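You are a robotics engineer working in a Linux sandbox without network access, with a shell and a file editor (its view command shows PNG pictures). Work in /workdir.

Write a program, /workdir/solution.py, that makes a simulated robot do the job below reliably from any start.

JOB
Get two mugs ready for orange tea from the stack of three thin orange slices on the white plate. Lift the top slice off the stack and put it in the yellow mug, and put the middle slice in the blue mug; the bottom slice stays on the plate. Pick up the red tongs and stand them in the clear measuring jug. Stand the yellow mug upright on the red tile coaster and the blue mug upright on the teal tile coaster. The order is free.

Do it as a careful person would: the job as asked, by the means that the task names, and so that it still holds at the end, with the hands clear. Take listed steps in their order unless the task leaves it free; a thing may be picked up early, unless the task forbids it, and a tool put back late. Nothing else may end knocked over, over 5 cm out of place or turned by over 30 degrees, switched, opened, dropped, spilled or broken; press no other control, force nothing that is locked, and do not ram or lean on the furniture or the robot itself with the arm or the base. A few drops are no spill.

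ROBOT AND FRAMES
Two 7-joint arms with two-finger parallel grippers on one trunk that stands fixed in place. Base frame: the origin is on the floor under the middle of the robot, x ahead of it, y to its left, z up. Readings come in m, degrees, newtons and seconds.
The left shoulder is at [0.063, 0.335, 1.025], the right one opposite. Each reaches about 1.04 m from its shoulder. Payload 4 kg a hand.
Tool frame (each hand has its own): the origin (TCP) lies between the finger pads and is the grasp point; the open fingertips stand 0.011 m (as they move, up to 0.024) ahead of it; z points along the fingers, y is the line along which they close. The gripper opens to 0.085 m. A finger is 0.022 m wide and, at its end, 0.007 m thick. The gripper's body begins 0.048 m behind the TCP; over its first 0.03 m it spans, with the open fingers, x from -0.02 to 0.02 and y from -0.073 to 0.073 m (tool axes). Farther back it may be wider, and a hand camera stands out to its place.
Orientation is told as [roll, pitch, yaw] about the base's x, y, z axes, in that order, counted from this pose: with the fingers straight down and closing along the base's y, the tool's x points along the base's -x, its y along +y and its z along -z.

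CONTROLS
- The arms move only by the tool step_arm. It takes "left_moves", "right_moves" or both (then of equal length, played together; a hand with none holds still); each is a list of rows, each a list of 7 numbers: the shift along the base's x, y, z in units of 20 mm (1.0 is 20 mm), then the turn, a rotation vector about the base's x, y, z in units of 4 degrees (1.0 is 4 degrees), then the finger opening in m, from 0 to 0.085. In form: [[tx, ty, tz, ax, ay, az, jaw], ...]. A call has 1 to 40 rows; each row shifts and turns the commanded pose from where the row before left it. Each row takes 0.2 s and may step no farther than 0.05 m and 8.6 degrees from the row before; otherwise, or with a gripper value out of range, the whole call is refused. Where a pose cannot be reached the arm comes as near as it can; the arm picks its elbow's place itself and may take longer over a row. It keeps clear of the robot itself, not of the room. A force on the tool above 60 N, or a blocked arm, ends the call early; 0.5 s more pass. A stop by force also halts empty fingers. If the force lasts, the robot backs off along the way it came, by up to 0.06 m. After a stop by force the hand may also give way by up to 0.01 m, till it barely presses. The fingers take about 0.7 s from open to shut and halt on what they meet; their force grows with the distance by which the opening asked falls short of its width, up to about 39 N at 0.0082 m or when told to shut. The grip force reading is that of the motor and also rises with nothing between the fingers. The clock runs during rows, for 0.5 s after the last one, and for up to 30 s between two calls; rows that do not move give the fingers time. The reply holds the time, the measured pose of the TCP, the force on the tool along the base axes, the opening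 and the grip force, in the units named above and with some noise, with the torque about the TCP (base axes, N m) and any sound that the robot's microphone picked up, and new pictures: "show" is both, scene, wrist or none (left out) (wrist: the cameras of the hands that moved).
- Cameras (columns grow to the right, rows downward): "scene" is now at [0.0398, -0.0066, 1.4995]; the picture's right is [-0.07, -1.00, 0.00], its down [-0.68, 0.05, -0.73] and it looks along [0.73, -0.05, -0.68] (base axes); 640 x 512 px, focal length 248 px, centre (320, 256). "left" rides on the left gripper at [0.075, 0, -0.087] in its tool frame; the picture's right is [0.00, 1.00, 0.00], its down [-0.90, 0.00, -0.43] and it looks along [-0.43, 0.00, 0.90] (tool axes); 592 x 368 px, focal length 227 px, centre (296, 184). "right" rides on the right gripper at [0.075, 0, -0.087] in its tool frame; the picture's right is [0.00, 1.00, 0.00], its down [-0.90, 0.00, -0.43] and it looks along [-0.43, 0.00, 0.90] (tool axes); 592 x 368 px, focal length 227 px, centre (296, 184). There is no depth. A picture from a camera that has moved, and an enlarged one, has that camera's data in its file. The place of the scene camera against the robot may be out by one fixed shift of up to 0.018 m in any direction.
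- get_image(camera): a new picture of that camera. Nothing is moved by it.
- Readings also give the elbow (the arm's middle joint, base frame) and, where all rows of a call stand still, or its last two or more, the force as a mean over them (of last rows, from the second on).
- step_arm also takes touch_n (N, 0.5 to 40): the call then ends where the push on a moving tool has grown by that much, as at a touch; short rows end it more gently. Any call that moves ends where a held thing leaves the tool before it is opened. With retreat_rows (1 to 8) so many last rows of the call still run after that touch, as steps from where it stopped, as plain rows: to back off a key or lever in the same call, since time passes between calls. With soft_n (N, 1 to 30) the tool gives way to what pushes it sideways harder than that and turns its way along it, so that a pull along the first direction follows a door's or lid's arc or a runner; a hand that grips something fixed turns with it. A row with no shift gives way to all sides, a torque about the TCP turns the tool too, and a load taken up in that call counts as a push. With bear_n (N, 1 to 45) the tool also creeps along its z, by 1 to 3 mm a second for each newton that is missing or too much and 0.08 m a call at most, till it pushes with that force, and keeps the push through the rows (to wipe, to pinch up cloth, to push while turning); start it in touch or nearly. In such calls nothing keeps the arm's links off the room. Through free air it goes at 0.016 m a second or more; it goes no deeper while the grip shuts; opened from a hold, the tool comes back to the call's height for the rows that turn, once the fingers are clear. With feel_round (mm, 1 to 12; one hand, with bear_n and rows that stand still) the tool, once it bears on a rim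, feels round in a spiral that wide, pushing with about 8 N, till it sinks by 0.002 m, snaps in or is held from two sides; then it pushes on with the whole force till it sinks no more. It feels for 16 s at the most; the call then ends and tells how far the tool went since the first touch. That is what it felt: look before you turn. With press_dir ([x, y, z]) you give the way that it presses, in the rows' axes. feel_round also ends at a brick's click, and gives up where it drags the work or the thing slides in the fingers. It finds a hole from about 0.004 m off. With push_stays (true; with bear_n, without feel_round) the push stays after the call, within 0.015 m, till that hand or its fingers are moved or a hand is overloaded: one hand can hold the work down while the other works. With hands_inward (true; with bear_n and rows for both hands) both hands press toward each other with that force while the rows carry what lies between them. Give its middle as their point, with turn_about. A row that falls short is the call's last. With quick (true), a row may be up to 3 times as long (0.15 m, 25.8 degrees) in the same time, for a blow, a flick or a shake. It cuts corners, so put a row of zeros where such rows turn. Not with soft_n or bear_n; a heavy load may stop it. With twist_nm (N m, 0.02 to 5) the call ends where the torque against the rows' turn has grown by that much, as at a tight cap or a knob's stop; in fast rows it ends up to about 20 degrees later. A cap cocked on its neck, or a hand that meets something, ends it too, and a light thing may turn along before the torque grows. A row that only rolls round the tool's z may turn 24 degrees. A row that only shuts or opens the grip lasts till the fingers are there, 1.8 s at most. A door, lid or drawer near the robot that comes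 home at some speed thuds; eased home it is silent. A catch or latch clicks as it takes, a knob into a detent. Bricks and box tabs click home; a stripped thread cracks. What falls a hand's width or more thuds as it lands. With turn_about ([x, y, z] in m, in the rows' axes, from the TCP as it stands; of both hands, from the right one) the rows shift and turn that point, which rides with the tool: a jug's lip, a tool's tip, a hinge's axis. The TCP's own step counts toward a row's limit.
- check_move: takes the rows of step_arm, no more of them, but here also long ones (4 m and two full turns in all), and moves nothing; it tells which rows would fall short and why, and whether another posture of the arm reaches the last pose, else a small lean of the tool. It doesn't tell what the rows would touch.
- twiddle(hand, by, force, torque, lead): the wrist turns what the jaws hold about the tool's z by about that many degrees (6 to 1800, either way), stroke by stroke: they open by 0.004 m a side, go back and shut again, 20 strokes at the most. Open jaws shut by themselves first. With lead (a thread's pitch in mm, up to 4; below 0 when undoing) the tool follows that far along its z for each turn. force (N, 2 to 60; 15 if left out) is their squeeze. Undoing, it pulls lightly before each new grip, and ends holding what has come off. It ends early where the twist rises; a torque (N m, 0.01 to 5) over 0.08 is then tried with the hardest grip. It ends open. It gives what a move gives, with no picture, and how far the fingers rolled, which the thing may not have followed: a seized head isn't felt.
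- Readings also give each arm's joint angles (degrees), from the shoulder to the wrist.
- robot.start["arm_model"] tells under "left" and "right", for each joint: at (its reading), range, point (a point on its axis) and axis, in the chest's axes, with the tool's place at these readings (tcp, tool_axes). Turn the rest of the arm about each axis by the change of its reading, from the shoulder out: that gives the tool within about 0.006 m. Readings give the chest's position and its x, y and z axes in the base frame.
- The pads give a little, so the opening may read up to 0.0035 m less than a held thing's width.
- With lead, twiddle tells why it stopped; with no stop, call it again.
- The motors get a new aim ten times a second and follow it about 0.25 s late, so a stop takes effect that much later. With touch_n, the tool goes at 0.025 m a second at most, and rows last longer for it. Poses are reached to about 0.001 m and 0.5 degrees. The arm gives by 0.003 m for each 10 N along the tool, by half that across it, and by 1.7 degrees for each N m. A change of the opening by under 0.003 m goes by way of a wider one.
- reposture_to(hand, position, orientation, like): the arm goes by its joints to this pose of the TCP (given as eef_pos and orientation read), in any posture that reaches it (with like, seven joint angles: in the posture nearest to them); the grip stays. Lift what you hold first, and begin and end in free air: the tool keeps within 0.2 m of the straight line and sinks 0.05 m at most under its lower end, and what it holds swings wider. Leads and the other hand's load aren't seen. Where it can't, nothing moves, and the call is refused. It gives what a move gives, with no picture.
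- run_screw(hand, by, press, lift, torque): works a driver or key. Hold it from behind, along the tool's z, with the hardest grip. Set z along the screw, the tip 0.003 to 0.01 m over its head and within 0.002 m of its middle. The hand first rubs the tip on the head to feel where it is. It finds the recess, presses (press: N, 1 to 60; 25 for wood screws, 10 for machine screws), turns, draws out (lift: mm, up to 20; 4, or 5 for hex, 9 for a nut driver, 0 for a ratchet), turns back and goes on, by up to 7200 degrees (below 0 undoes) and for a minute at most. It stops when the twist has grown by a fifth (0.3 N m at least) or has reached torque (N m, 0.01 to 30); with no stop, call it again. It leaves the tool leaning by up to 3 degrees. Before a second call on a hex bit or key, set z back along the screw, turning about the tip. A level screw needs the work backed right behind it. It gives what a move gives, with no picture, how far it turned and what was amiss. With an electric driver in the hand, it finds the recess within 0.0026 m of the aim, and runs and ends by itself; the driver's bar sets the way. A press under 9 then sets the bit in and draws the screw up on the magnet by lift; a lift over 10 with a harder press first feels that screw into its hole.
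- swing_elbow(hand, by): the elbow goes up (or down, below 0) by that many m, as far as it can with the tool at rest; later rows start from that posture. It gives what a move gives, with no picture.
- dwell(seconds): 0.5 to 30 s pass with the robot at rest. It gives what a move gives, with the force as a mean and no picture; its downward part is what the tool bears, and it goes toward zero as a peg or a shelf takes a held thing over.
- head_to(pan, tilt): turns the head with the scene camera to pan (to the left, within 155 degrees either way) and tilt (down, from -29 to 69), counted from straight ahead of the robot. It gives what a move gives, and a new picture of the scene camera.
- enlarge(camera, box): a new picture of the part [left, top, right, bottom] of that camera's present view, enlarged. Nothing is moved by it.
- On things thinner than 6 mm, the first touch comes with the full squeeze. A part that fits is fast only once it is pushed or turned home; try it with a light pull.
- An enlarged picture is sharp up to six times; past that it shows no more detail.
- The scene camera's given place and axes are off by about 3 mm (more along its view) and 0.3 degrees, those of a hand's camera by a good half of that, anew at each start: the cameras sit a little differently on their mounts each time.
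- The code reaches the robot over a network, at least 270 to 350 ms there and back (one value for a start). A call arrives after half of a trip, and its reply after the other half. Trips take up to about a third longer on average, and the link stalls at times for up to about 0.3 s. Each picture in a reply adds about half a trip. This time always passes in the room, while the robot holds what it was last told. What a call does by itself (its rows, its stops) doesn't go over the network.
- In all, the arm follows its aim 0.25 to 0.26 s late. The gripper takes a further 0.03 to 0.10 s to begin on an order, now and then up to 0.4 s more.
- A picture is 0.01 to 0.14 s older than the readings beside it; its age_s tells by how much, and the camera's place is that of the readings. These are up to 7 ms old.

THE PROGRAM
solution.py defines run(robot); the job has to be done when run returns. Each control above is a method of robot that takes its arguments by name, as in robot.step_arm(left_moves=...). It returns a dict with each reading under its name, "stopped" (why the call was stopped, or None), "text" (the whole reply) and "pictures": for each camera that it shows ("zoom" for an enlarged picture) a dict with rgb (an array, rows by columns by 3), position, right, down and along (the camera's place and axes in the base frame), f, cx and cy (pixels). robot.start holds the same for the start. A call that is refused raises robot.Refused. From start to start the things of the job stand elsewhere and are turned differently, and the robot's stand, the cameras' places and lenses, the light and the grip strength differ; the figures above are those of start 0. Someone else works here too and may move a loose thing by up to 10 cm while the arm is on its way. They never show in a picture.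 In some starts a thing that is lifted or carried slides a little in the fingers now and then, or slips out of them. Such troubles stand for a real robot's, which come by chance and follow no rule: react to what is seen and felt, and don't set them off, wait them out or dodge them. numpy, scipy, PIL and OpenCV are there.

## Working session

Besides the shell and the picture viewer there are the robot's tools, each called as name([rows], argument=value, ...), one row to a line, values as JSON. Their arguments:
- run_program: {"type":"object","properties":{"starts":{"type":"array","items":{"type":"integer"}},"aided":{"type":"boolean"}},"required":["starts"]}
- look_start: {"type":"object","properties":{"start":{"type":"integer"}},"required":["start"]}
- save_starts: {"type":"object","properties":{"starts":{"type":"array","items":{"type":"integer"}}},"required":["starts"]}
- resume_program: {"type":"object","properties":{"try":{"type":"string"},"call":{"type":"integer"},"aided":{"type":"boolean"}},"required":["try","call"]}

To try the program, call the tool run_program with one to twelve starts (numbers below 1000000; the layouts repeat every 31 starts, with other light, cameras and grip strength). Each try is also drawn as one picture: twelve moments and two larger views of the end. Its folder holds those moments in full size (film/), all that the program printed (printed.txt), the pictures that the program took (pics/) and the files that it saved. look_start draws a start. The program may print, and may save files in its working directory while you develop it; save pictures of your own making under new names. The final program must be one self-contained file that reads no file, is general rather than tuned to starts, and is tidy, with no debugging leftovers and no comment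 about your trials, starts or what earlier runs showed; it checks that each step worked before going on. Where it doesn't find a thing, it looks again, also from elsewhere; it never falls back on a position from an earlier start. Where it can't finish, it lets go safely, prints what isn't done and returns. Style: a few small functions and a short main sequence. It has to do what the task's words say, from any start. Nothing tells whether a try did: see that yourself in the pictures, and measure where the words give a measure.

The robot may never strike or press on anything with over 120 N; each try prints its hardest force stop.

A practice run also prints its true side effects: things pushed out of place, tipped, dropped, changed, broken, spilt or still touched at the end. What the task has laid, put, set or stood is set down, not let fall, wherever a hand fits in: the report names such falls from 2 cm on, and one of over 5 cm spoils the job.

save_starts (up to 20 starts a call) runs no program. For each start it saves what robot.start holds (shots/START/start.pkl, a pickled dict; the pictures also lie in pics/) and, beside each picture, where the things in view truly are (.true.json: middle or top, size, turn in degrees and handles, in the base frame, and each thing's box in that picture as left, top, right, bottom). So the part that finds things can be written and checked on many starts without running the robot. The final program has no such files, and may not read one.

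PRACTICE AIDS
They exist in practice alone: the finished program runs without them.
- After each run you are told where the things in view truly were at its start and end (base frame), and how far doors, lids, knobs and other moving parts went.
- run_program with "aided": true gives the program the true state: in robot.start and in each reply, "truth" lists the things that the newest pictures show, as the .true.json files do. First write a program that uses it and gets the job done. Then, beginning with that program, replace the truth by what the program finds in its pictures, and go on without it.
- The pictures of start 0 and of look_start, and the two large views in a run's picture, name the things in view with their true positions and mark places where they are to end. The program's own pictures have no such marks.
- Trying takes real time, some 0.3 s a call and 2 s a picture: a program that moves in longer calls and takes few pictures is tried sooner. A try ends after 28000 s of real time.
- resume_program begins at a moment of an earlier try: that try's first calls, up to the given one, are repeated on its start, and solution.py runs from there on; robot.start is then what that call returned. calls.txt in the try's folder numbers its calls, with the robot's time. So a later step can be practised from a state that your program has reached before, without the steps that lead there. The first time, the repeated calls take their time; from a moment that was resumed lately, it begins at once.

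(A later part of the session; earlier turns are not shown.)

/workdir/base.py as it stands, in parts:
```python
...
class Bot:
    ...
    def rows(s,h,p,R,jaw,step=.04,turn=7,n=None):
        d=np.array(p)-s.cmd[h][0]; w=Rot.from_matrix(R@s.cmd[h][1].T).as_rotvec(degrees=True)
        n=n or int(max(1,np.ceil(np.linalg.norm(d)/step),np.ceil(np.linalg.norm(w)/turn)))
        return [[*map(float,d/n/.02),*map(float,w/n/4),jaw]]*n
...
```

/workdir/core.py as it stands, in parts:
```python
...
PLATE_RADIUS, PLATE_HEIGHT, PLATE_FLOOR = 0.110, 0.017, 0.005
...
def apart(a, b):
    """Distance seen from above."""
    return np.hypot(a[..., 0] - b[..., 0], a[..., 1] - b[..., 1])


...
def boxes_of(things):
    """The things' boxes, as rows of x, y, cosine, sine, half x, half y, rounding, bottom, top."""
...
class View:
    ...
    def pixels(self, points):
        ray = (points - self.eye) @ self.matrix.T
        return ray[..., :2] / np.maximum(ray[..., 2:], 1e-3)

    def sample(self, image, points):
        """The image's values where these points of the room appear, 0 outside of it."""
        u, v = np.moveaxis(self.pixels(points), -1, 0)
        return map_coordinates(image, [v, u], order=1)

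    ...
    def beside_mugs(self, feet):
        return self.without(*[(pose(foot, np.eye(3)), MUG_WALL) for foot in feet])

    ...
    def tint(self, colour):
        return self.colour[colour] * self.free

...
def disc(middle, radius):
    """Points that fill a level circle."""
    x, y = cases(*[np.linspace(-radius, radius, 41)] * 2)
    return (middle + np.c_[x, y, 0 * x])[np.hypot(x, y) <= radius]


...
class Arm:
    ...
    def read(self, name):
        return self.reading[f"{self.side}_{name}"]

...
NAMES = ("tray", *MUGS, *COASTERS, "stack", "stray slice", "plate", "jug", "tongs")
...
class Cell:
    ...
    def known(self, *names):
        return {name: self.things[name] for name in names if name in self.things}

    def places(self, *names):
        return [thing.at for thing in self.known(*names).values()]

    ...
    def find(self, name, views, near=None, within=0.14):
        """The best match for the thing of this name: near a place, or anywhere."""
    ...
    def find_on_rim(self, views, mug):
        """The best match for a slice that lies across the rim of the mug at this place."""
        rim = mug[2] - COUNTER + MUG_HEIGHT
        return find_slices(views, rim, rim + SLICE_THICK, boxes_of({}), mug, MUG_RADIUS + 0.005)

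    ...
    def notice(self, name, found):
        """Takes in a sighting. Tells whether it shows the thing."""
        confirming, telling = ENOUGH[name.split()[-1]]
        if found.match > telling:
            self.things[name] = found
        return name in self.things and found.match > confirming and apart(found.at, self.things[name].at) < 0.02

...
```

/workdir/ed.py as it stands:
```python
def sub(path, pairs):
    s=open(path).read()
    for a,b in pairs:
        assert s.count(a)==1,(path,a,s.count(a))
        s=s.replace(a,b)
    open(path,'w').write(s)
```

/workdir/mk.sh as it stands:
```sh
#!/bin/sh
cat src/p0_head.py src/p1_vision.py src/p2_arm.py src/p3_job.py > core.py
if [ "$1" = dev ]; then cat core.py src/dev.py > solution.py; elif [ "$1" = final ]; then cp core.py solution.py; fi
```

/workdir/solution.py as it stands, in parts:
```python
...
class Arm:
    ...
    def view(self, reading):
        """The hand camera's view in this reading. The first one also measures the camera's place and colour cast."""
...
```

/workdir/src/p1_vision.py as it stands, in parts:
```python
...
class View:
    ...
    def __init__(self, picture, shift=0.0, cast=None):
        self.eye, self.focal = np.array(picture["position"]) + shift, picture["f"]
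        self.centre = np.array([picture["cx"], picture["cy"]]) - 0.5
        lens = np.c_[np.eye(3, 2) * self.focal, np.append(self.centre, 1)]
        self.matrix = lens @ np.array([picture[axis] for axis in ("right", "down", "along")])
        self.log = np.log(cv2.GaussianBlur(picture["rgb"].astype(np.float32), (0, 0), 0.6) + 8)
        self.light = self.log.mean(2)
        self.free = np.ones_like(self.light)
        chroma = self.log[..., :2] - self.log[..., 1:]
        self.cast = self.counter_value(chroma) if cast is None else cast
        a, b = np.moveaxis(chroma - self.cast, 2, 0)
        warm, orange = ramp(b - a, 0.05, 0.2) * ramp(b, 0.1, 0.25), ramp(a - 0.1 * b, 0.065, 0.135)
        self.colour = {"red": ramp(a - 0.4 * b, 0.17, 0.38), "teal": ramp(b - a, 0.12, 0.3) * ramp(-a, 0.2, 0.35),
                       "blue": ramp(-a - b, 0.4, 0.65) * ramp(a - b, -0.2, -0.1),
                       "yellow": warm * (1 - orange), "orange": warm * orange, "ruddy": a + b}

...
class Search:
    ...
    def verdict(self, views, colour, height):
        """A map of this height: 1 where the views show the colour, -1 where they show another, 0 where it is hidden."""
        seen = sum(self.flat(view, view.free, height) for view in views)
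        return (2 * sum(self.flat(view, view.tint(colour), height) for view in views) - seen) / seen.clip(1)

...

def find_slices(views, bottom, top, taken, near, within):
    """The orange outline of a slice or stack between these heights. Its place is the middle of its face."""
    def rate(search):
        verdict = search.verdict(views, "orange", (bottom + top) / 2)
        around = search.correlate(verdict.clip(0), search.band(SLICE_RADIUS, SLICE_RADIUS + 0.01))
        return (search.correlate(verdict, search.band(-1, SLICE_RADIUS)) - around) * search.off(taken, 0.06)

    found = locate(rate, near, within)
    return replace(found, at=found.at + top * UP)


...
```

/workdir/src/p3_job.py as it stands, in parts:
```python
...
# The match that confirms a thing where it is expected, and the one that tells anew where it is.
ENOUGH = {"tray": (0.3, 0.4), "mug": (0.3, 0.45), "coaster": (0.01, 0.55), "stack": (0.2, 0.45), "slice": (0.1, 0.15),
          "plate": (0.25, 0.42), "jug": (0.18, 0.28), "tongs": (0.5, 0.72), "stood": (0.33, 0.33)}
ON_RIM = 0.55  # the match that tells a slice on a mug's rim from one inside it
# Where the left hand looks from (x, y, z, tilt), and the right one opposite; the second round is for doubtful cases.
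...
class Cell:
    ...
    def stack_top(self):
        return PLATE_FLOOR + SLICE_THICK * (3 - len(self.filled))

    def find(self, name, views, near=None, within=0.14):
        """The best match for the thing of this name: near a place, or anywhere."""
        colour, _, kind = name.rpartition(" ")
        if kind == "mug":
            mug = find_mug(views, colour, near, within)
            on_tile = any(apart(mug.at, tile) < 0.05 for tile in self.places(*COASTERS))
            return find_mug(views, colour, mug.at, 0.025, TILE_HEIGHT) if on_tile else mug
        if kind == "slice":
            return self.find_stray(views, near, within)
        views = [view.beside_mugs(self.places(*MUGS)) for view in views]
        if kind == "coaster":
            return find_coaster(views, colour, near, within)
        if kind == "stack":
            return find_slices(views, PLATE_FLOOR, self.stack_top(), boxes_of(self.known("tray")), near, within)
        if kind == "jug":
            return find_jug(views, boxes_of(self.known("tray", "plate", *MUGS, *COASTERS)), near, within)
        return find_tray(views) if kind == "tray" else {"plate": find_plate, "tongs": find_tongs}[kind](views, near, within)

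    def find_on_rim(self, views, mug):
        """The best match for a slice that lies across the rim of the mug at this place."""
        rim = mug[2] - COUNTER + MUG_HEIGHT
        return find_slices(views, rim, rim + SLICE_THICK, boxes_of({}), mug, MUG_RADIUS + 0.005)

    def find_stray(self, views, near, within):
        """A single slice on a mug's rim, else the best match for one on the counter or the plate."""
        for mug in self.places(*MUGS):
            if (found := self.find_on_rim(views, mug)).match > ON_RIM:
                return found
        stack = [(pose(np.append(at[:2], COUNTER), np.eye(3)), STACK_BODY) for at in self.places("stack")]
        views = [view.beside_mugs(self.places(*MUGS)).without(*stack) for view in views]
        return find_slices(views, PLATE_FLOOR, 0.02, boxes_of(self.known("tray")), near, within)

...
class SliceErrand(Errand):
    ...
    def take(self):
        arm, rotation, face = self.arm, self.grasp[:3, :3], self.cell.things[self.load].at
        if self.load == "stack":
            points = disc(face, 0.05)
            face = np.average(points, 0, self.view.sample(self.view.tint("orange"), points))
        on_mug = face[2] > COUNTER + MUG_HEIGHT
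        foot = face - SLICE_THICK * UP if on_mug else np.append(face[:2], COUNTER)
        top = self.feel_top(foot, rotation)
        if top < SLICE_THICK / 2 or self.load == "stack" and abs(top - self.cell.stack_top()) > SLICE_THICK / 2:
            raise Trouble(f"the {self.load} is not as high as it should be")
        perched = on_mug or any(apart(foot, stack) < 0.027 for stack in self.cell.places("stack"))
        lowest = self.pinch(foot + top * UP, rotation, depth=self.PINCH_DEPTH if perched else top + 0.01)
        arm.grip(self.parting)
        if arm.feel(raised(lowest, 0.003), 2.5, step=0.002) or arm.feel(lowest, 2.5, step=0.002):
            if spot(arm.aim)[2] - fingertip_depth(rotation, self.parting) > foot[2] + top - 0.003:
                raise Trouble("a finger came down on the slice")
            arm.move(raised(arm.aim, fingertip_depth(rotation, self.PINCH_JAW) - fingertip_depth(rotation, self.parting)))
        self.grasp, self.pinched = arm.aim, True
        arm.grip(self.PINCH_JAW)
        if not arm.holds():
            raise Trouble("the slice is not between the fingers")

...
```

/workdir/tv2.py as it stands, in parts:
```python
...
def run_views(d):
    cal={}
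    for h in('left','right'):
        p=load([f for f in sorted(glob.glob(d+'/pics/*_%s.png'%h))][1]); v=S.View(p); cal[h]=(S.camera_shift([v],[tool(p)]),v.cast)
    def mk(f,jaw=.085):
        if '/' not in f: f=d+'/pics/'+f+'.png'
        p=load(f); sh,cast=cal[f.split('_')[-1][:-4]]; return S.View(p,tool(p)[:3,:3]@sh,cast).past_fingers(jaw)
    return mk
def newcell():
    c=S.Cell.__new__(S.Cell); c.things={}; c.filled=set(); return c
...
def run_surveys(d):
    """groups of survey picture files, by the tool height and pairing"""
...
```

```bash
cd /workdir && grep -E "T orange|F stray|F stack|TOP|jaw 0.056" runs/025_start40/log.txt | sed 's/ J \[[^]]*\]//' | cut -c1-130 | tail -22; ls runs/025_start40/pics/*.png | tail -10 | tr '\n' ' '; cat tv2.py | head -30
```

```text
      T orange slice [0.662, -0.248, 0.936] yaw 0.0 tilt 18 [0.922, 0.95] tool [-3.1 -0.4 19.2]
      T orange slice [0.661, -0.248, 0.892] yaw 0.0 tilt 17 [0.878, 0.907] tool [-3.9 -0.4 63.3]
    F stack [ 0.5615 -0.264   0.896 ] 0 m0.87 d[1.0 -1.0 0.0] 0.1s
    F stray slice [ 0.664  -0.2485  0.895 ] 0 m0.82  0.4s
    F stack [ 0.5615 -0.264   0.896 ] 0 m0.89 d[0.0 0.0 0.0] 0.0s
    F stray slice [ 0.663  -0.2485  0.895 ] 0 m0.93 d[-1.0 0.0 0.0] 0.1s
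    F stack [ 0.5615 -0.264   0.896 ] 0 m0.87 d[0.0 0.0 0.0] 0.0s
    F stray slice [ 0.6625 -0.2485  0.895 ] 0 m0.96 d[-0.5 0.0 0.0] 0.1s
  TOP 0.0249 [ 0.6625 -0.2485]
46 t398 r 2  [ 0.662 -0.248  0.912] err [0.0 0.0 0.0] jaw 0.056 w 0.0568 g 3 F [-1 -0 1] 
      T orange slice [0.661, -0.247, 0.893] yaw -1.0 tilt 18 [0.878, 0.907] tool [-1.3 -0.3 19.5]
47 t400 r 5  [ 0.663 -0.249  0.937] err [0.5 -1.0 -0.5] jaw 0.056 w 0.0568 g 4 F [1 -1 -1] 
      T orange slice [0.662, -0.248, 0.917] yaw -1.0 tilt 18 [0.903, 0.932] tool [-0.9 -0.4 20.0]
48 t403 r 15  [ 0.578 -0.116  0.925] err [0.7 -0.6 -0.8] jaw 0.056 w 0.0568 g 3 F [0 -0 -1] 
      T orange slice [0.577, -0.116, 0.905] yaw 15.0 tilt 17 [0.891, 0.92] tool [-0.6 0.3 20.2]
      T orange slice [0.579, -0.114, 0.891] yaw 12.0 tilt 26 [0.872, 0.91] tool [1.4 -1.5 34.1]
    F stack [ 0.561 -0.264  0.896] 0 m0.87 d[-0.5 0.0 0.0] 0.0s
    F stray slice [0.4515 0.5165 0.895 ] 0 m-0.00  0.2s
    F stack [ 0.561  -0.2635  0.896 ] 0 m0.87 d[0.0 0.5 0.0] 0.1s
    F stray slice [0.455 0.524 0.895] 0 m-0.00  0.6s
    F stack [ 0.5605 -0.264   0.896 ] 0 m0.87 d[-0.5 -0.5 0.0] 0.1s
    F stray slice [0.455 0.524 0.895] 0 m-0.00  0.3s
runs/025_start40/pics/200_left.png runs/025_start40/pics/200_right.png runs/025_start40/pics/201_left.png runs/025_start40/pics/201_right.png runs/025_start40/pics/202_left.png runs/025_start40/pics/202_right.png runs/025_start40/pics/206_left.png runs/025_start40/pics/206_right.png runs/025_start40/pics/207_left.png runs/025_start40/pics/207_right.png import sys,time,glob,re,os
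from vis import *
import core as S
AL=np.array([-.4312,0,.9023]); DN=np.array([-.9023,0,-.4312]); CM=np.array([[0,1.,0],DN,AL])
def tool(p):
    R=np.array([p['right'],p['down'],p['along']]).T@CM; M=np.eye(4); M[:3,:3]=R; M[:3,3]=p['position']-R@[.075,0,-.087]; return M
def err(f,t,sym=360,turn=True):
    if isinstance(t,list): t=min(t,key=lambda m:np.linalg.norm(m[0]-f.at[:2]))
    return '%3.0f%3.0f'%tuple(1000*(f.at[:2]-t[0]))+('%4.0f'%((f.turn-t[1]+sym/2)%sym-sym/2) if turn else '')+' %.2f'%f.match
def run_views(d):
    cal={}
    for h in('left','right'):
        p=load([f for f in sorted(glob.glob(d+'/pics/*_%s.png'%h))][1]); v=S.View(p); cal[h]=(S.camera_shift([v],[tool(p)]),v.cast)
    def mk(f,jaw=.085):
        if '/' not in f: f=d+'/pics/'+f+'.png'
        p=load(f); sh,cast=cal[f.split('_')[-1][:-4]]; return S.View(p,tool(p)[:3,:3]@sh,cast).past_fingers(jaw)
    return mk
def newcell():
    c=S.Cell.__new__(S.Cell); c.things={}; c.filled=set(); return c
if __name__=='__main__':
    for s,P,T in surveys():
        t=time.time(); vs=[]
        for h in('left','right'):
            ps=[p for c,p in P[3:] if c==h][:2]; v=S.View(ps[0]); sh=S.camera_shift([v],[tool(ps[0])])
            vs+=[S.View(p,tool(p)[:3,:3]@sh,v.cast).past_fingers(.085) for p in ps]
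        c=newcell(); miss=c.recognise(vs); dt=time.time()-t; K=c.things
        st=c.find('stray slice',vs,None)
        j2=S.find_jug([v.beside_mugs(c.places(*S.MUGS)) for v in vs],S.boxes_of(c.known('tray','plate','jug',*S.MUGS,*S.COASTERS)))
        g=lambda n,*a,**k: err(K[n],*a,**k) if n in K else '---'
        print('%2d'%s,'Y',g('yellow mug',T['mugs']),'|B',g('blue mug',T['mugs']),'|R',g('red coaster',T['coasters'],90),'|T',g('teal coaster',T['coasters'],90),'|J',g('jug',T['jug']),'%.2f'%j2.match,'|t',g('tongs',T['tongs']),'|s',g('stack',T['slice'],turn=0),'|p',g('plate',(T['slice'][0]+[.017,.03],0),turn=0),'stray %.2f'%st.match,[m for m in miss if m!='stray slice'],'%.1fs'%dt,flush=True)
```

```bash
cd /workdir && cat > t22.py <<'E'
from tv2 import *
import cv2
d='runs/025_start40'; mk=run_views(d); P=np.array([.579,-.114,.891]); rows=[]
fs=sorted(glob.glob(d+'/pics/20[0-7]_*t.png'))
for f in fs:
    v=mk(f); u,w=v.pixels(P).round().astype(int); im=cv2.imread(f)
    if not(30<u<560 and 30<w<338): continue
    c=lambda a: cv2.resize(a[w-30:w+30,u-30:u+30],(180,180),interpolation=cv2.INTER_NEAREST)
    g=lambda a: np.repeat((255*a).astype(np.uint8)[...,None],3,2)
    ch=v.log[w,u,:2]-v.log[w,u,1:]-v.cast
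    print(f[-13:],ch.round(2),im[w,u][::-1])
    rows.append(np.vstack([c(im),c(g(v.tint('orange'))),c(g(v.tint('yellow')))]))
cv2.imwrite('v/a.png',np.hstack(rows))
E
python3 t22.py
```

```text
/200_left.png [0.16 0.87] [203 146  47]
200_right.png [-0.02 -0.03] [194 172 149]
/201_left.png [0.15 0.83] [210 151  50]
201_right.png [0.14 0.55] [169 126  57]
/202_left.png [-0.24 -0.24] [43 47 51]
202_right.png [0.2  0.77] [188 132  47]
/206_left.png [0.16 0.82] [218 156  53]
206_right.png [0.12 0.39] [161 123  67]
207_right.png [0.15 0.48] [165 122  60]
```

View /workdir/v/a.png

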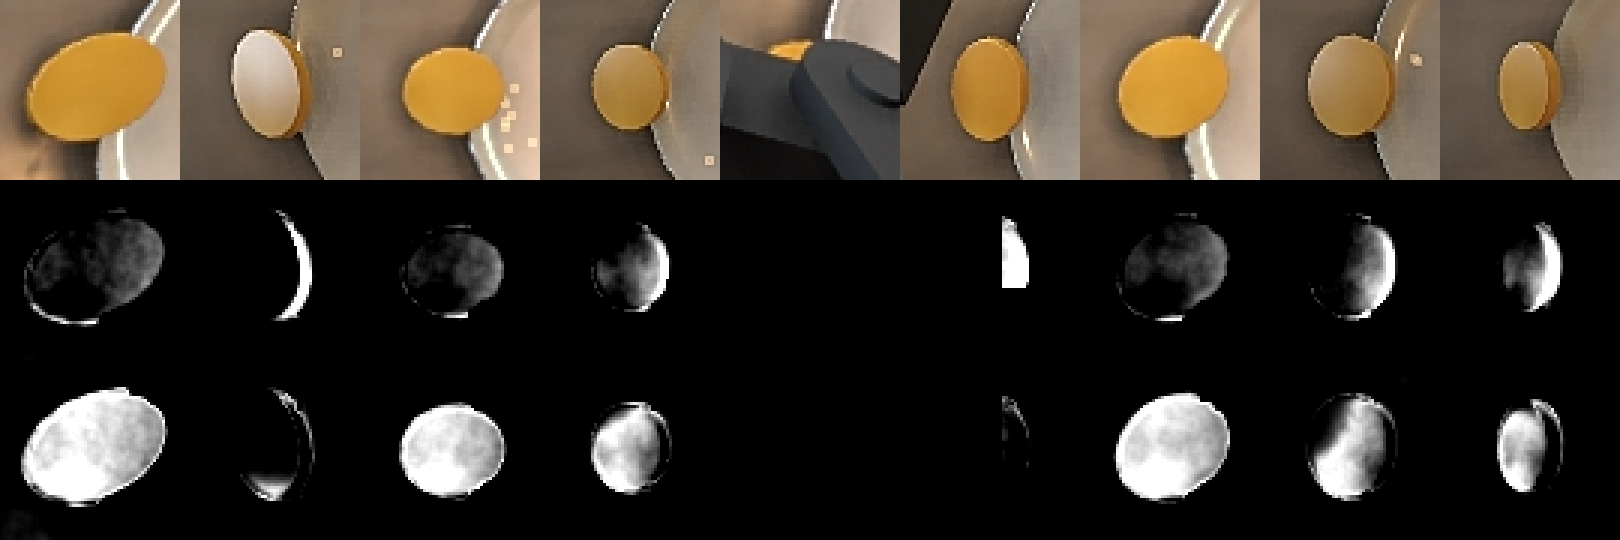

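```bash
cd /workdir && sed -n 30,60p tv2.py | cut -c1-200; python3 - <<'E'
from ed import sub
sub('src/p1_vision.py',[
('"orange": warm * orange, "ruddy": a + b}','"orange": warm * orange, "warm": warm, "ruddy": a + b}'),
('def find_slices(views, bottom, top, taken, near, within):\n    """The orange outline','def find_slices(views, colour, bottom, top, taken, near, within):\n    """The outline'),
('search.verdict(views, "orange", (bottom + top) / 2)','search.verdict(views, colour, (bottom + top) / 2)')])
sub('src/p3_job.py',[
('find_slices(views, PLATE_FLOOR, self.stack_top()','find_slices(views, "orange", PLATE_FLOOR, self.stack_top()'),
('find_slices(views, rim,','find_slices(views, "orange", rim,'),
('find_slices(views, PLATE_FLOOR, 0.02','find_slices(views, "warm", PLATE_FLOOR, 0.02')])
E
./mk.sh dev; cat sv.py | head -20
```

```text
        print('%2d'%s,'Y',g('yellow mug',T['mugs']),'|B',g('blue mug',T['mugs']),'|R',g('red coaster',T['coasters'],90),'|T',g('teal coaster',T['coasters'],90),'|J',g('jug',T['jug']),'%.2f'%j2.match,'
def run_surveys(d):
    """groups of survey picture files, by the tool height and pairing"""
    F=sorted(glob.glob(d+'/pics/*_left.png')+glob.glob(d+'/pics/*_right.png')); F=[f for f in F if not f.split('/')[-1].startswith('000')]
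    G=[];cur=[]
    for f in F:
        c=json.load(open(f[:-3]+'json')); t=tool({k:np.array(v) for k,v in c.items() if isinstance(v,list)})
        other=f.replace('_left','_right') if '_left' in f else f.replace('_right','_left')
        if os.path.exists(other) and t[2,3]>1.19: cur.append(f)
        elif cur: G.append(cur); cur=[]
    return G+[cur]*bool(cur)
import re,sys,glob,numpy as np
for f in sorted(glob.glob('runs/%s_start*/log.txt'%sys.argv[1])):
    out=[];n=0;cur=None;R=[]
    for l in open(f):
        if l.startswith('SURVEY'): cur={};R.append(cur)
        if l.startswith('ERRAND'): cur=None
        m=re.match(r'\s+F (.+?) \[(.+?)\] (\S+) m(\S+)',l)
        if m and cur is not None: cur[m.group(1)]=float(m.group(4))
        m=re.match(r'\s+V find_stood_tongs (\S+)',l)
        if m and cur is not None: cur['stood']=float(m.group(1))
    keys=['tray','yellow mug','blue mug','red coaster','teal coaster','stack','plate','jug','tongs']
    print(f.split('/')[1][4:].ljust(9),len(R),' '.join('%s %.2f/%.2f'%(k[:4],R[0].get(k,0),min(r.get(k,9) for r in R[:-1] or R)) for k in keys),'stray %.2f'%max(r.get('stray slice',0) for r in R),'stood %.2f'%R[-1].get('stood',0))
```

```bash
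cd /workdir && cat > t23.py <<'E'
from tv2 import *
for d in sorted(glob.glob('runs/018_*')+glob.glob('runs/010_start3[469]')+glob.glob('runs/010_start44')+glob.glob('runs/010_start[7]')+glob.glob('runs/010_start14')):
    mk=run_views(d); G=run_surveys(d); c=newcell(); out=[]
    for k,g in enumerate((G[0],G[-1])):
        V=[mk(f) for f in g[:6]]; c=newcell()
        if k: c.filled=set(S.MUGS)
        for n in S.NAMES[:6]: c.notice(n,c.find(n,V))
        W=[v.beside_mugs(c.places(*S.MUGS)) for v in V]; tray=S.boxes_of(c.known('tray'))
        o,w=(S.find_slices(W,col,.005,c.stack_top(),tray,None,0) for col in('orange','warm'))
        st=c.find('stray slice',V); rim=[c.find_on_rim(V,m).match for m in c.places(*S.MUGS)]
        near=max((c.find('stray slice',[v],m).match for v in V for m in c.places('yellow mug')),default=0)
        out.append('stack o%.2f w%.2f d%.0f stray %.2f single %.2f rim %.2f'%(o.match,w.match,1000*S.apart(o.at,w.at),st.match,near,max(rim)))
    print(d[5:].ljust(12),' | '.join(out),flush=True)
E
python3 t23.py
```

```text
010_start14  stack o0.73 w0.85 d2 stray 0.07 single 0.14 rim -1.00 | stack o0.70 w0.90 d1 stray 0.05 single 0.08 rim -0.75
010_start34  stack o0.83 w0.90 d3 stray 0.06 single 0.11 rim -0.92 | stack o0.81 w0.85 d1 stray 0.04 single 0.09 rim -0.59
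010_start36  stack o0.70 w0.90 d3 stray 0.15 single 0.17 rim -1.00 | stack o0.82 w0.86 d1 stray 0.15 single 0.14 rim -0.49
010_start39  stack o0.55 w0.89 d3 stray 0.04 single 0.11 rim -0.99 | stack o0.52 w0.90 d1 stray 0.09 single 0.21 rim -0.70
010_start44  stack o0.84 w0.92 d2 stray 0.16 single 0.20 rim -0.97 | stack o0.87 w0.90 d1 stray 0.02 single 0.06 rim -0.60
010_start7   stack o0.86 w0.89 d2 stray 0.12 single 0.24 rim -0.97 | stack o0.79 w0.91 d1 stray -0.00 single 0.06 rim -0.40
018_start12  stack o0.81 w0.88 d2 stray 0.13 single 0.14 rim -0.98 | stack o0.83 w0.85 d1 stray 0.77 single 0.06 rim -0.75
018_start33  stack o0.78 w0.91 d2 stray 0.14 single 0.14 rim -0.99 | stack o0.78 w0.86 d1 stray -0.00 single 0.03 rim -0.65
018_start35  stack o0.86 w0.87 d3 stray 0.07 single 0.15 rim -1.00 | stack o0.85 w0.87 d1 stray 0.16 single 0.17 rim -0.80
018_start37  stack o0.88 w0.89 d2 stray 0.10 single 0.10 rim -0.99 | stack o0.85 w0.85 d0 stray 0.05 single 0.07 rim -0.37
018_start38  stack o0.91 w0.90 d2 stray 0.17 single 0.24 rim -0.99 | stack o0.88 w0.92 d0 stray 0.02 single 0.06 rim -0.44
018_start40  stack o0.86 w0.92 d2 stray 0.04 single 0.09 rim -0.93 | stack o0.89 w0.91 d0 stray 0.70 single 0.91 rim 0.70
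018_start41  stack o0.72 w0.90 d3 stray 0.09 single 0.12 rim -0.96 | stack o0.50 w0.88 d1 stray 0.06 single 0.13 rim -0.61
018_start42  stack o0.82 w0.92 d2 stray 0.11 single 0.13 rim -0.98 | stack o0.79 w0.90 d1 stray 0.07 single 0.04 rim -0.71
018_start46  stack o0.52 w0.91 d2 stray 0.07 single 0.11 rim -1.00 | stack o0.47 w0.87 d1 stray 0.04 single 0.04 rim -0.78
018_start47  stack o0.74 w0.91 d2 stray 0.09 single 0.14 rim -0.97 | stack o0.81 w0.89 d1 stray 0.06 single 0.08 rim -0.67
018_start48  stack o0.74 w0.91 d2 stray 0.13 single 0.14 rim -0.99 | stack o0.62 w0.89 d1 stray 0.05 single 0.13 rim -0.66
018_start9   stack o0.83 w0.92 d2 stray 0.05 single 0.05 rim -0.95 | stack o0.82 w0.86 d1 stray 0.11 single 0.16 rim -0.76
```

```bash
cd /workdir && cat > t24.py <<'E'
from tv2 import *
for d in sorted(glob.glob('runs/018_*')):
    mk=run_views(d); out=[]; cen=[]; mug={}; goal=None; last=None; slices=[]
    for l in open(d+'/log.txt'):
        m=re.match(r'(\d+) t\d+ ([lr]) 1 look',l)
        if m: last='%03d_%s'%(int(m.group(1)),{'l':'left','r':'right'}[m.group(2)])
        m=re.match(r'\s+F (\w+ mug|stack) \[(.+?)\] \S+ m(\S+)',l)
        if m and float(m.group(3))>.45: mug[m.group(1)]=np.array(m.group(2).split(),float)
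        m=re.match(r'\s+T orange slice \[(.+?)\]',l)
        if m: slices.append(np.array(m.group(1).split(','),float))
        if l.startswith('ERRAND a slice'): goal=l.split('the ')[1].strip()
        if 'V ruddiness' in l:
            v=mk(last,.08); at=mug[goal]; h=at[2]-.875+.09
            out.append('%s r%s o%.2f w%.2f'%(goal[0],l.split()[-1],*[S.find_slices([v],c,h,h+.008,S.boxes_of({}),at,.044).match for c in('orange','warm')]))
        if l.startswith('  TOP') and float(l.split()[1])>.018:
            v=mk(last,.08); P=S.disc(mug['stack'],.05); t=[s for s in slices if abs(s[2]-(mug['stack'][2]-.004))<.002][-1]
            cen.append('/'.join('%.1f'%(1000*S.apart(np.average(P,0,v.sample(v.tint(c),P)),t)) for c in('orange','warm')))
    print(d[9:].ljust(8),' | '.join(out),' centre',*cen,flush=True)
E
python3 t24.py
```

```text
Traceback (most recent call last):
  File "/workdir/t24.py", line 16, in <module>
    v=mk(last,.08); P=S.disc(mug['stack'],.05); t=[s for s in slices if abs(s[2]-(mug['stack'][2]-.004))<.002][-1]
  File "/workdir/tv2.py", line 16, in mk
    p=load(f); sh,cast=cal[f.split('_')[-1][:-4]]; return S.View(p,tool(p)[:3,:3]@sh,cast).past_fingers(jaw)
  File "/workdir/vis.py", line 3, in load
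    c=json.load(open(f[:-4]+'.json')); c={k:(np.array(v) if isinstance(v,list) else v) for k,v in c.items()}
                ~~~~^^^^^^^^^^^^^^^^
FileNotFoundError: [Errno 2] No such file or directory: 'runs/018_start12/pics/012_right.json'
```

```bash
cd /workdir && ls runs/018_start12/pics/*.png | head -16 | xargs -n1 basename | tr '\n' ' '; grep -E " look| both" runs/018_start12/log.txt | head -9 | cut -c1-24 | tr '\n' '|'; ls runs/018_start12/pics/*.png | wc -l
```

```text
000_left.png 000_right.png 000_scene.png 005_left.png 005_right.png 006_left.png 006_right.png 007_left.png 007_right.png 015_right.png 018_right.png 033_right.png 037_right.png 041_right.png 048_left.png 048_right.png 3 t18 both 2 [0.4599, 0.|4 t21 both 7 [0.5682, 0.|5 t23 both 6 [0.7087, 0.|6 t28 both 18 [0.5004, 0|10 t45 r 1 look [ 0.477 |12 t51 r 1 look [ 0.476 |23 t78 r 1 look [0.481 0|26 t85 r 1 look [0.476 0|29 t91 r 1 look [0.445 0|118
```

```bash
cd /workdir && cat >> tv2.py <<'E'
def single_looks(d):
    F=[f for f in sorted(glob.glob(d+'/pics/*_left.png')+glob.glob(d+'/pics/*_right.png'))]
    return iter([f for f in F if not os.path.exists(f.replace('_left','_right') if '_left' in f else f.replace('_right','_left'))])
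E
python3 - <<'E'
s=open('/workdir/t24.py').read()
s=s.replace("last=None;","last=None; SL=single_looks(d);").replace("last='%03d_%s'%(int(m.group(1)),{'l':'left','r':'right'}[m.group(2)])","last=next(SL)")
open('/workdir/t24.py','w').write(s)
E
python3 t24.py
```

```text
start12  y r0.97 o0.18 w0.24 | b r0.09 o-0.00 w-0.00 | b r0.10 o-0.01 w-0.01 | b r0.10 o-0.14 w-0.14 | b r0.15 o-0.40 w-0.40 | b r0.19 o-0.83 w-0.83  centre 1.5/1.5 1.6/1.6 114.5/114.1 112.4/112.0
start33  y r0.81 o-0.11 w-0.13 | b r0.86 o0.12 w0.18  centre 1.0/1.0 1.3/1.2
start35  y r0.89 o-0.00 w0.14 | b r0.77 o-0.30 w-0.29  centre 0.9/1.0 1.3/1.2
start37  y r0.82 o-0.08 w0.04 | b r0.91 o-0.03 w-0.01  centre 1.4/1.3 1.3/1.3
start38  y r0.80 o-0.06 w0.08 | b r0.79 o-0.06 w0.05  centre 1.1/0.8 1.3/1.1
start40  y r0.13 o-0.18 w-0.20 | y r0.97 o0.01 w0.09 | b r0.81 o0.79 w0.79  centre 1.2/1.2 1.4/1.4
start41  y r0.88 o0.22 w0.32 | b r0.78 o-0.05 w0.08  centre 0.9/0.6 0.7/0.7
start42  y r0.98 o0.15 w0.33 | b r0.71 o-0.10 w-0.08  centre 1.3/1.1 1.5/1.4
start46  y r-0.01 o-0.71 w-0.76 | y r0.83 o-0.09 w0.05 | b r0.74 o-0.11 w-0.02  centre 1.0/1.2 1.2/1.3 1.0/1.0
start47  y r0.09 o-0.99 w-0.72 | y r0.92 o0.02 w0.07 | b r0.06 o-0.21 w-0.20 | b r0.85 o0.08 w0.11  centre 0.6/0.8 0.2/0.4
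start48  y r0.87 o-0.07 w0.08 | b r0.80 o-0.08 w-0.08  centre 1.2/1.1 1.0/1.0
start9   y r0.02 o-0.91 w-0.63 | y r1.01 o0.07 w0.16 | b r0.79 o-0.12 w-0.01  centre 0.7/0.7 0.8/0.7
```

```bash
cd /workdir && python3 - <<'E'
from ed import sub
sub('src/p3_job.py',[
('find_slices(views, "orange", PLATE_FLOOR, self.stack_top()','find_slices(views, "warm", PLATE_FLOOR, self.stack_top()'),
('"stack": (0.2, 0.45), "slice": (0.1, 0.15)','"stack": (0.3, 0.5), "slice": (0.25, 0.33)'),
('ON_RIM = 0.55','ON_RIM = 0.4'),
('self.view.tint("orange")','self.view.tint("warm")')])
E
./mk.sh dev; cat stray_h.py >> solution.py; cat >> solution.py <<'E'
PLACES = [(0.577, -0.115, 0.03), (0.70, -0.27, 0.05), (0.60, -0.264, 0.03), (0.56, -0.315, 0.03), (0.535, -0.25, 0.03), (0.50, -0.052, 0.10), (0.80, 0.32, 0.05), (0.86, -0.015, 0.04)]
E
```

```text
(no output)
```

resume_program(try="018_start40", call=87, aided=true)

```text
start 40: the program crashed; ended at 967 s after 228 calls; force stops 0; side effects: slice was pushed out of place; slice is still touched; slice was dropped, not set down; picture: runs/026_start40/film.png
truly, at the start (base frame, m): orange slice middle [0.56, -0.264, 0.9], turned 90.0 degrees; mug middle [0.506, 0.269, 0.92], turned 176.0 degrees; orange slice middle [0.56, -0.264, 0.892], turned 90.0 degrees; mug middle [0.502, 0.018, 0.92], turned -17.0 degrees; tongs middle [0.735, 0.322, 0.89], turned 5.0 degrees; measuring jug middle [0.474, 0.435, 0.947], turned 90.0 degrees; tile coaster middle [0.857, -0.066, 0.879], turned -50.0 degrees; tile coaster middle [0.798, 0.098, 0.879], turned 37.0 degrees
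truly, at the end (base frame, m): mug middle [0.506, 0.269, 0.92], turned 176.0 degrees; orange slice middle [0.561, -0.325, 0.894], turned 25.0 degrees; mug middle [0.498, 0.014, 0.92], turned -19.0 degrees; tongs middle [0.735, 0.322, 0.89], turned 5.0 degrees; measuring jug middle [0.474, 0.435, 0.947], turned 90.0 degrees; tile coaster middle [0.857, -0.066, 0.879], turned -50.0 degrees; tile coaster middle [0.798, 0.098, 0.879], turned 37.0 degrees; orange slice middle [0.715, 0.213, 1.013], turned 19.0 degrees; coffee bag middle [0.62, -0.94, 0.937], turned 75.0 degrees; tea tin lid middle [0.652, 0.59, 0.948], turned 90.0 degrees; hand gel bottle middle [0.585, 0.61, 0.975], turned -18.0 degrees; rattan tray middle [0.72, 0.64, 0.902], turned -180.0 degrees
truly, parts that move: plate drawer slides from 0 (shut) to 425 (open) mm: 0 at the start, 0 to 0 on the way, 0 at the end; cutlery top drawer slides from 0 (shut) to 425 (open) mm: 0 at the start, 0 to 0 on the way, 0 at the end
0.577 -0.115 0.03 ok tries 1 seen at [ 0.578 -0.115  0.895] 0.61
0.7 -0.27 0.05 ok tries 1 seen at [ 0.708 -0.268  0.895] 0.88
    the slice is not between the fingers
0.6 -0.264 0.03 ok tries 2 seen at [ 0.599 -0.264  0.895] 0.68
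0.56 -0.315 0.03 ok tries 1 seen at [ 0.56  -0.265  0.895] 0.87
    a finger came down on the slice
0.535 -0.25 0.03 ok tries 2 seen at [ 0.537 -0.252  0.895] 0.93
    the slice is not between the fingers
0.5 -0.052 0.1 ok tries 2 seen at [ 0.504 -0.053  0.895] 0.80
Traceback (most recent call last):
  File "solution.py", line 1358, in run
    arm.move(raised(arm.aim, 1.03 - spot(arm.aim)[2]), pose((x, y, 1.03), aimed(0, 0)), pose((x, y, COUNTER + h + 0.021), aimed(0, 0)), step=0.03) if not DROPPED(arm) else None
    ~~~~~~~~^^^^^^^^^^^^^^^^^^^^^^^^^^^^^^^^^^^^^^^^^^^^^^^^^^^^^^^^^^^^^^^^^^^^^^^^^^^^^^^^^^^^^^^^^^^^^^^^^^^^^^^^^^^^^^^^^^^^^^^^^^^^^^^^^^^^^^
  File "solution.py", line 663, in move
    raise Trouble(f"the {self.side} arm fell short or was stopped: {self.reading['stopped']}")
<run_path>.Trouble: the left arm fell short or was stopped: None
```

```bash
cd /workdir && sed 's/ J \[[^]]*\]//; s/stopped in row \([0-9]*\) ([a-z]* hand): the force on the tool.*/TOUCH r\1/' runs/026_start40/log.txt | grep -E "T orange|F stray|F stack|TOP|jaw 0.056|TROUBLE|TOUCH|T mug|PLAN" | awk '/F stack/{s=$0; next} /F stray/{t=$0; next} /PLAN/{p=$0; next} /TOP/{print s; print t; print p} {print}' | cut -c1-125 | sed -n '30,130p'
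```

```text
47 t399 r 2  [ 0.709 -0.27   0.895] err [0.0 -1.2 0.3] jaw 0.056 w 0.0574 g 3 F [1 0 0] 
48 t401 r 5  [ 0.71  -0.268  0.92 ] err [0.6 0.1 0.3] jaw 0.056 w 0.0574 g 3 F [-1 -0 0] 
      T orange slice [0.709, -0.268, 0.904] yaw 0.0 tilt 0 [0.9, 0.908] tool [-0.9 -0.1 16.1]
49 t405 r 13  [ 0.599 -0.264  0.927] err [-1.1 -0.3 1.0] jaw 0.056 w 0.0574 g 4 F [-0 0 -0] 
      T orange slice [0.598, -0.264, 0.911] yaw 15.0 tilt 0 [0.907, 0.915] tool [-0.9 -0.4 16.0]
      T orange slice [0.599, -0.265, 0.89] yaw 16.0 tilt 12 [0.878, 0.901] tool [0.0 0.6 37.2]
66 t460 r 25 touch [ 0.6   -0.265  0.919] err [1.3 0.1 21.3] jaw 0.000 w 0.0000 g 14 F [-0 0 2] TOUCH r16
    F stack [ 0.561 -0.264  0.896] 0 m0.68 d[-0.5 0.0 0.0] 0.0s
    F stray slice [ 0.5995 -0.265   0.895 ] 0 m0.69 d[-0.5 0.0 0.0] 0.1s
  PLAN right 1.60 [ 0.599 -0.265  0.908] az0 t0 xaz0 0.4s
  TOP 0.0205 [ 0.5995 -0.265 ]
69 t468 r 22 touch [ 0.6   -0.265  0.893] err [0.5 0.2 6.0] jaw 0.080 w 0.0801 g 0 F [0 0 0] TOUCH r20
71 t472 r 2  [ 0.6   -0.265  0.899] err [0.0 0.0 -0.9] jaw 0.056 w 0.0600 g 0 F [0 0 0] stopped in row 2 (right hand): the he
TROUBLE the slice is not between the fingers
93 t547 r 25 touch [ 0.6   -0.264  0.92 ] err [-0.4 -0.3 23.2] jaw 0.000 w 0.0000 g 19 F [-0 1 1] TOUCH r15
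      T orange slice [0.6, -0.264, 0.89] yaw 16.0 tilt 10 [0.879, 0.9] tool [0.4 0.3 29.8]
    F stack [ 0.561 -0.264  0.896] 0 m0.69 d[-0.5 0.0 0.0] 0.0s
    F stray slice [ 0.5995 -0.264   0.895 ] 0 m0.68 d[-0.5 0.5 0.0] 0.1s
  PLAN right 2.49 [ 0.599 -0.264  0.908] az0 t0 xaz-15 0.4s
  TOP 0.0210 [ 0.5995 -0.264 ]
96 t555 r 22 touch [ 0.6   -0.263  0.893] err [0.1 0.4 5.9] jaw 0.080 w 0.0801 g 0 F [-0 1 0] TOUCH r21
98 t559 r 2  [ 0.6   -0.264  0.9  ] err [-0.3 -0.3 -0.2] jaw 0.056 w 0.0560 g 1 F [0 -0 2] stopped in row 2 (right hand): the
      T orange slice [0.6, -0.263, 0.89] yaw 16.0 tilt 12 [0.879, 0.9] tool [0.3 -0.7 9.7]
99 t560 r 5  [ 0.6   -0.264  0.924] err [0.1 0.0 -1.2] jaw 0.056 w 0.0564 g 1 F [0 -0 -1] 
      T orange slice [0.6, -0.264, 0.913] yaw 16.0 tilt 12 [0.903, 0.924] tool [0.5 0.3 10.5]
100 t564 r 12  [ 0.56  -0.314  0.925] err [0.5 0.7 -0.8] jaw 0.056 w 0.0564 g 1 F [0 0 -0] 
      T orange slice [0.561, -0.314, 0.915] yaw 31.0 tilt 12 [0.905, 0.926] tool [0.5 -0.3 10.2]
      T orange slice [0.561, -0.315, 0.895] yaw 29.0 tilt 5 [0.887, 0.903] tool [0.4 0.5 30.4]
      T orange slice [0.524, 0.268, 0.885] yaw 86.0 tilt 0 [0.881, 0.889] dist 0.38
120 t626 r 25 touch [ 0.56  -0.266  0.912] err [-0.4 1.2 13.9] jaw 0.000 w 0.0000 g 14 F [0 0 1] TOUCH r19
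      T orange slice [0.561, -0.314, 0.895] yaw 29.0 tilt 6 [0.886, 0.903] tool [-47.7 1.0 16.7]
    F stack [ 0.561 -0.319  0.896] 0 m0.77 d[-0.5 -1.5 0.0] 0.0s
    F stray slice [ 0.5605 -0.2655  0.895 ] 0 m0.87 d[0.0 0.0 0.0] 0.1s
  PLAN right 1.10 [ 0.56  -0.265  0.908] az0 t0 xaz90 0.4s
  TOP 0.0128 [ 0.5605 -0.2655]
123 t634 r 18 touch [ 0.561 -0.266  0.892] err [-0.0 -0.1 5.1] jaw 0.080 w 0.0811 g 0 F [0 -0 1] TOUCH r17
      T orange slice [0.561, -0.314, 0.894] yaw 29.0 tilt 5 [0.886, 0.902] tool [-48.3 0.4 -1.6]
125 t637 r 2  [ 0.56  -0.266  0.901] err [-0.6 -0.1 1.2] jaw 0.056 w 0.0573 g 5 F [0 -0 -0] 
126 t639 r 5  [ 0.559 -0.266  0.925] err [-1.2 -0.1 0.7] jaw 0.056 w 0.0573 g 4 F [1 0 -0] 
      T orange slice [0.558, -0.322, 0.893] yaw 26.0 tilt 20 [0.875, 0.911] tool [-56.4 -1.4 31.7]
      T orange slice [0.56, -0.264, 0.909] yaw 90.0 tilt 0 [0.904, 0.913] tool [1.7 0.6 16.1]
127 t644 r 22  [ 0.536 -0.252  0.927] err [0.5 -1.7 0.7] jaw 0.056 w 0.0573 g 4 F [0 0 1] 
      T orange slice [0.537, -0.252, 0.91] yaw 0.0 tilt 0 [0.906, 0.914] tool [1.4 0.2 16.7]
      T orange slice [0.537, -0.252, 0.884] yaw 0.0 tilt 0 [0.88, 0.888] tool [1.4 0.1 42.9]
144 t700 r 25 touch [ 0.539 -0.252  0.912] err [0.7 0.9 15.2] jaw 0.000 w 0.0000 g 15 F [-1 -1 1] TOUCH r19
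    F stack [ 0.559  -0.3275  0.896 ] 0 m0.88 d[0.5 -2.0 0.0] 0.0s
    F stray slice [ 0.5375 -0.252   0.895 ] 0 m0.92 d[0.0 0.0 0.0] 0.1s
  PLAN right 0.55 [ 0.537 -0.252  0.908] az0 t0 xaz15 0.4s
  TOP 0.0129 [ 0.5375 -0.252 ]
147 t706 r 18 touch [ 0.537 -0.251  0.898] err [-1.0 0.8 10.4] jaw 0.080 w 0.0804 g 0 F [0 -0 0] TOUCH r13
      T orange slice [0.56, -0.322, 0.895] yaw 26.0 tilt 25 [0.874, 0.916] tool [4.5 74.3 3.0]
TROUBLE a finger came down on the slice
      T orange slice [0.561, -0.325, 0.894] yaw 25.0 tilt 22 [0.874, 0.914] tool [4.2 77.4 4.0]
169 t782 r 25 touch [ 0.536 -0.253  0.912] err [0.1 0.3 13.7] jaw 0.000 w 0.0000 g 20 F [0 0 2] TOUCH r20
    F stack [ 0.562 -0.331  0.896] 0 m0.86 d[0.0 -2.0 0.0] 0.0s
    F stray slice [ 0.537  -0.2525  0.895 ] 0 m0.93 d[-0.5 -0.5 0.0] 0.1s
  PLAN right 1.42 [ 0.537 -0.252  0.908] az0 t0 xaz45 0.4s
  TOP 0.0130 [ 0.537  -0.2525]
172 t789 r 17 touch [ 0.537 -0.254  0.893] err [-0.5 -1.5 4.9] jaw 0.080 w 0.0799 g 1 F [0 0 1] TOUCH r16
174 t793 r 2  [ 0.537 -0.253  0.9  ] err [0.3 0.8 0.0] jaw 0.056 w 0.0563 g 2 F [0 0 -1] stopped in row 2 (right hand): the h
175 t795 r 5  [ 0.538 -0.253  0.925] err [1.2 -0.1 0.2] jaw 0.056 w 0.0563 g 2 F [1 0 -0] 
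      T orange slice [0.539, -0.252, 0.909] yaw 0.0 tilt 0 [0.905, 0.914] tool [1.5 -0.2 16.3]
176 t798 r 14  [ 0.501 -0.052  0.997] err [1.4 -0.1 0.6] jaw 0.056 w 0.0563 g 1 F [0 1 0] 
      T orange slice [0.503, -0.052, 0.981] yaw -45.0 tilt 0 [0.976, 0.985] tool [1.6 -0.1 15.6]
      T orange slice [0.503, -0.053, 0.879] yaw -45.0 tilt 0 [0.875, 0.883] tool [1.9 1.0 117.4]
193 t857 r 25 touch [ 0.504 -0.053  0.907] err [0.9 0.4 9.5] jaw 0.000 w 0.0000 g 19 F [0 0 1] TOUCH r21
    F stack [ 0.5625 -0.3215  0.896 ] 0 m0.20 d[1.5 5.5 0.0] 0.0s
    F stray slice [ 0.5035 -0.0535  0.895 ] 0 m0.85 d[0.0 0.0 0.0] 0.1s
  PLAN right 0.92 [ 0.503 -0.053  0.908] az0 t0 xaz90 0.4s
  TOP 0.0079 [ 0.5035 -0.0535]
197 t865 r 4 touch [ 0.503 -0.052  0.888] err [-0.6 1.5 4.1] jaw 0.080 w 0.0797 g 0 F [-1 0 1] TOUCH r2
199 t869 r 2  [ 0.504 -0.052  0.894] err [0.7 -0.2 -0.8] jaw 0.056 w 0.0695 g 0 F [0 0 0] 
TROUBLE the slice is not between the fingers
      T mug [0.498, 0.014, 0.92] yaw -19.0 tilt 0 [0.875, 0.965] tool [-66.9 7.3 25.1]
221 t950 l 25 touch [ 0.503 -0.053  0.907] err [0.3 0.4 10.5] jaw 0.000 w 0.0000 g 14 F [-0 -0 2] TOUCH r22
    F stack [ 0.5615 -0.327   0.896 ] 0 m0.85 d[0.5 0.0 0.0] 0.1s
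    F stray slice [ 0.504 -0.053  0.895] 0 m0.80 d[0.0 -0.0 0.0] 0.1s
  PLAN left 1.24 [ 0.504 -0.053  0.908] az0 t0 xaz-90 0.4s
  TOP 0.0081 [ 0.504 -0.053]
224 t958 l 15 touch [ 0.504 -0.053  0.888] err [0.4 0.2 0.6] jaw 0.080 w 0.0801 g 0 F [-0 1 1] TOUCH r15
226 t961 l 2  [ 0.504 -0.052  0.895] err [-0.2 0.4 -0.3] jaw 0.056 w 0.0568 g 1 F [-0 1 1] stopped in row 2 (left hand): the 
227 t963 l 5  [ 0.503 -0.052  0.92 ] err [-0.4 0.2 0.0] jaw 0.056 w 0.0567 g 1 F [-0 -1 -0] 
      T orange slice [0.504, -0.052, 0.904] yaw -45.0 tilt 0 [0.9, 0.908] tool [-0.3 -0.5 15.6]
228 t967 l 24  [0.715 0.212 1.03 ] err [-85.0 -107.5 83.6] jaw 0.056 w 0.0567 g 1 F [-1 -0 -0]  left hand out of reach, appro
      T orange slice [0.715, 0.212, 1.014] yaw 19.0 tilt 0 [1.01, 1.018] tool [0.2 0.5 15.6]
TROUBLE the left arm fell short or was stopped: None
```

```bash
cd /workdir && sed 's/ J \[[^]]*\]//' runs/026_start40/log.txt | awk '$1==189,$1==203' | grep -vE " F (plate|tongs|jug|.*coaster)" | cut -c1-150; sed 's/ J \[[^]]*\]//' runs/026_start40/log.txt | awk '$1==103,$1==116' | grep -E "F st" | cut -c1-100; grep -h "F stack" runs/009_*/log.txt runs/01[08]_*/log.txt | grep -E "m0\.[5-9].* d\[(-?[0-9]{2}\.|\S+ -?[0-9]{2}\.)" | head -5
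```

```text
189 t842 r 1 look [ 0.504 -0.131  1.061] err [-0.2 -0.1 0.8] jaw 0.080 w 0.0799 g 0 F [0 0 0] 
    F stack [ 0.561 -0.327  0.896] 0 m0.62 d[-0.5 0.0 0.0] 0.0s
    F stray slice [ 0.5035 -0.0535  0.895 ] 0 m0.90 d[-1.0 2.0 0.0] 0.1s
  PLAN right 0.92 [ 0.503 -0.053  0.908] az0 t0 xaz90 0.4s
190 t847 r 17 touch [ 0.504 -0.128  0.982] err [0.0 -0.1 -0.3] jaw 0.080 w 0.0799 g 0 F [0 1 1] 
191 t848 r 1 look [ 0.504 -0.128  0.982] err [0.1 -0.0 -0.1] jaw 0.080 w 0.0799 g 0 F [0 -0 -0] 
    F stack [ 0.5625 -0.3215  0.896 ] 0 m0.20 d[1.5 5.5 0.0] 0.0s
    F stack [ 0.5625 -0.3215  0.896 ] 0 m0.20 d[1.5 5.5 0.0] 0.0s
    F stray slice [ 0.5035 -0.0535  0.895 ] 0 m0.85 d[0.0 0.0 0.0] 0.1s
  PLAN right 0.92 [ 0.503 -0.053  0.908] az0 t0 xaz90 0.4s
192 t852 r 11  [ 0.504 -0.053  0.944] err [0.5 0.3 0.1] jaw 0.000 w 0.0000 g 19 F [-0 -0 -0] 
193 t857 r 25 touch [ 0.504 -0.053  0.907] err [0.9 0.4 9.5] jaw 0.000 w 0.0000 g 19 F [0 0 1] stopped in row 21 (right hand): the force on the tool c
194 t858 r 2  [ 0.505 -0.054  0.914] err [0.7 -1.0 -0.4] jaw 0.000 w 0.0000 g 20 F [-0 0 0] 
  TOP 0.0079 [ 0.5035 -0.0535]
195 t860 r 2  [ 0.505 -0.054  0.914] err [0.7 -1.0 -0.6] jaw 0.080 w 0.0797 g 0 F [-0 -0 0] 
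196 t864 r 15 touch [ 0.503 -0.052  0.888] err [0.0 0.2 0.3] jaw 0.080 w 0.0797 g 0 F [0 1 1] 
197 t865 r 4 touch [ 0.503 -0.052  0.888] err [-0.6 1.5 4.1] jaw 0.080 w 0.0797 g 0 F [-1 0 1] stopped in row 2 (right hand): the force on the tool ch
198 t866 r 2  [ 0.503 -0.052  0.896] err [0.6 0.0 0.5] jaw 0.080 w 0.0797 g 0 F [0 0 0] 
199 t869 r 2  [ 0.504 -0.052  0.894] err [0.7 -0.2 -0.8] jaw 0.056 w 0.0695 g 0 F [0 0 0] 
TROUBLE the slice is not between the fingers
200 t870 r 2  [ 0.503 -0.052  0.895] err [0.5 -0.1 0.0] jaw 0.085 w 0.0852 g 0 F [0 -2 0] 
201 t874 r 12  [ 0.502 -0.051  1.06 ] err [-0.6 0.8 0.5] jaw 0.085 w 0.0852 g 0 F [-0 0 0] 
202 t880 r 29  [ 0.499 -0.849  1.22 ] err [-0.9 0.6 0.2] jaw 0.085 w 0.0852 g 0 F [0 -0 1] 
SURVEY {'thorough': True}
203 t885 reposture_to left [0.46, 0.3392, 1.25] 
    F stack [ 0.5615 -0.2645  0.896 ] 0 m0.74 d[0.5 -0.5 0.0] 0.0s
    F stray slice [ 0.561  -0.3165  0.895 ] 0 m0.80  0.2s
    F stack [ 0.5605 -0.2785  0.896 ] 0 m0.40 d[-1.0 -14.0 0.0] 0.0s
    F stack [ 0.5615 -0.315   0.896 ] 0 m0.78 d[0.0 -50.5 0.0] 0.0s
    F stray slice [ 0.5605 -0.2645  0.895 ] 0 m0.46 d[-0.5 52.0 0.0] 0.1s
    F stack [ 0.5755 -0.2535  0.896 ] 0 m0.92 d[62.5 105.0 0.0] 0.1s
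```

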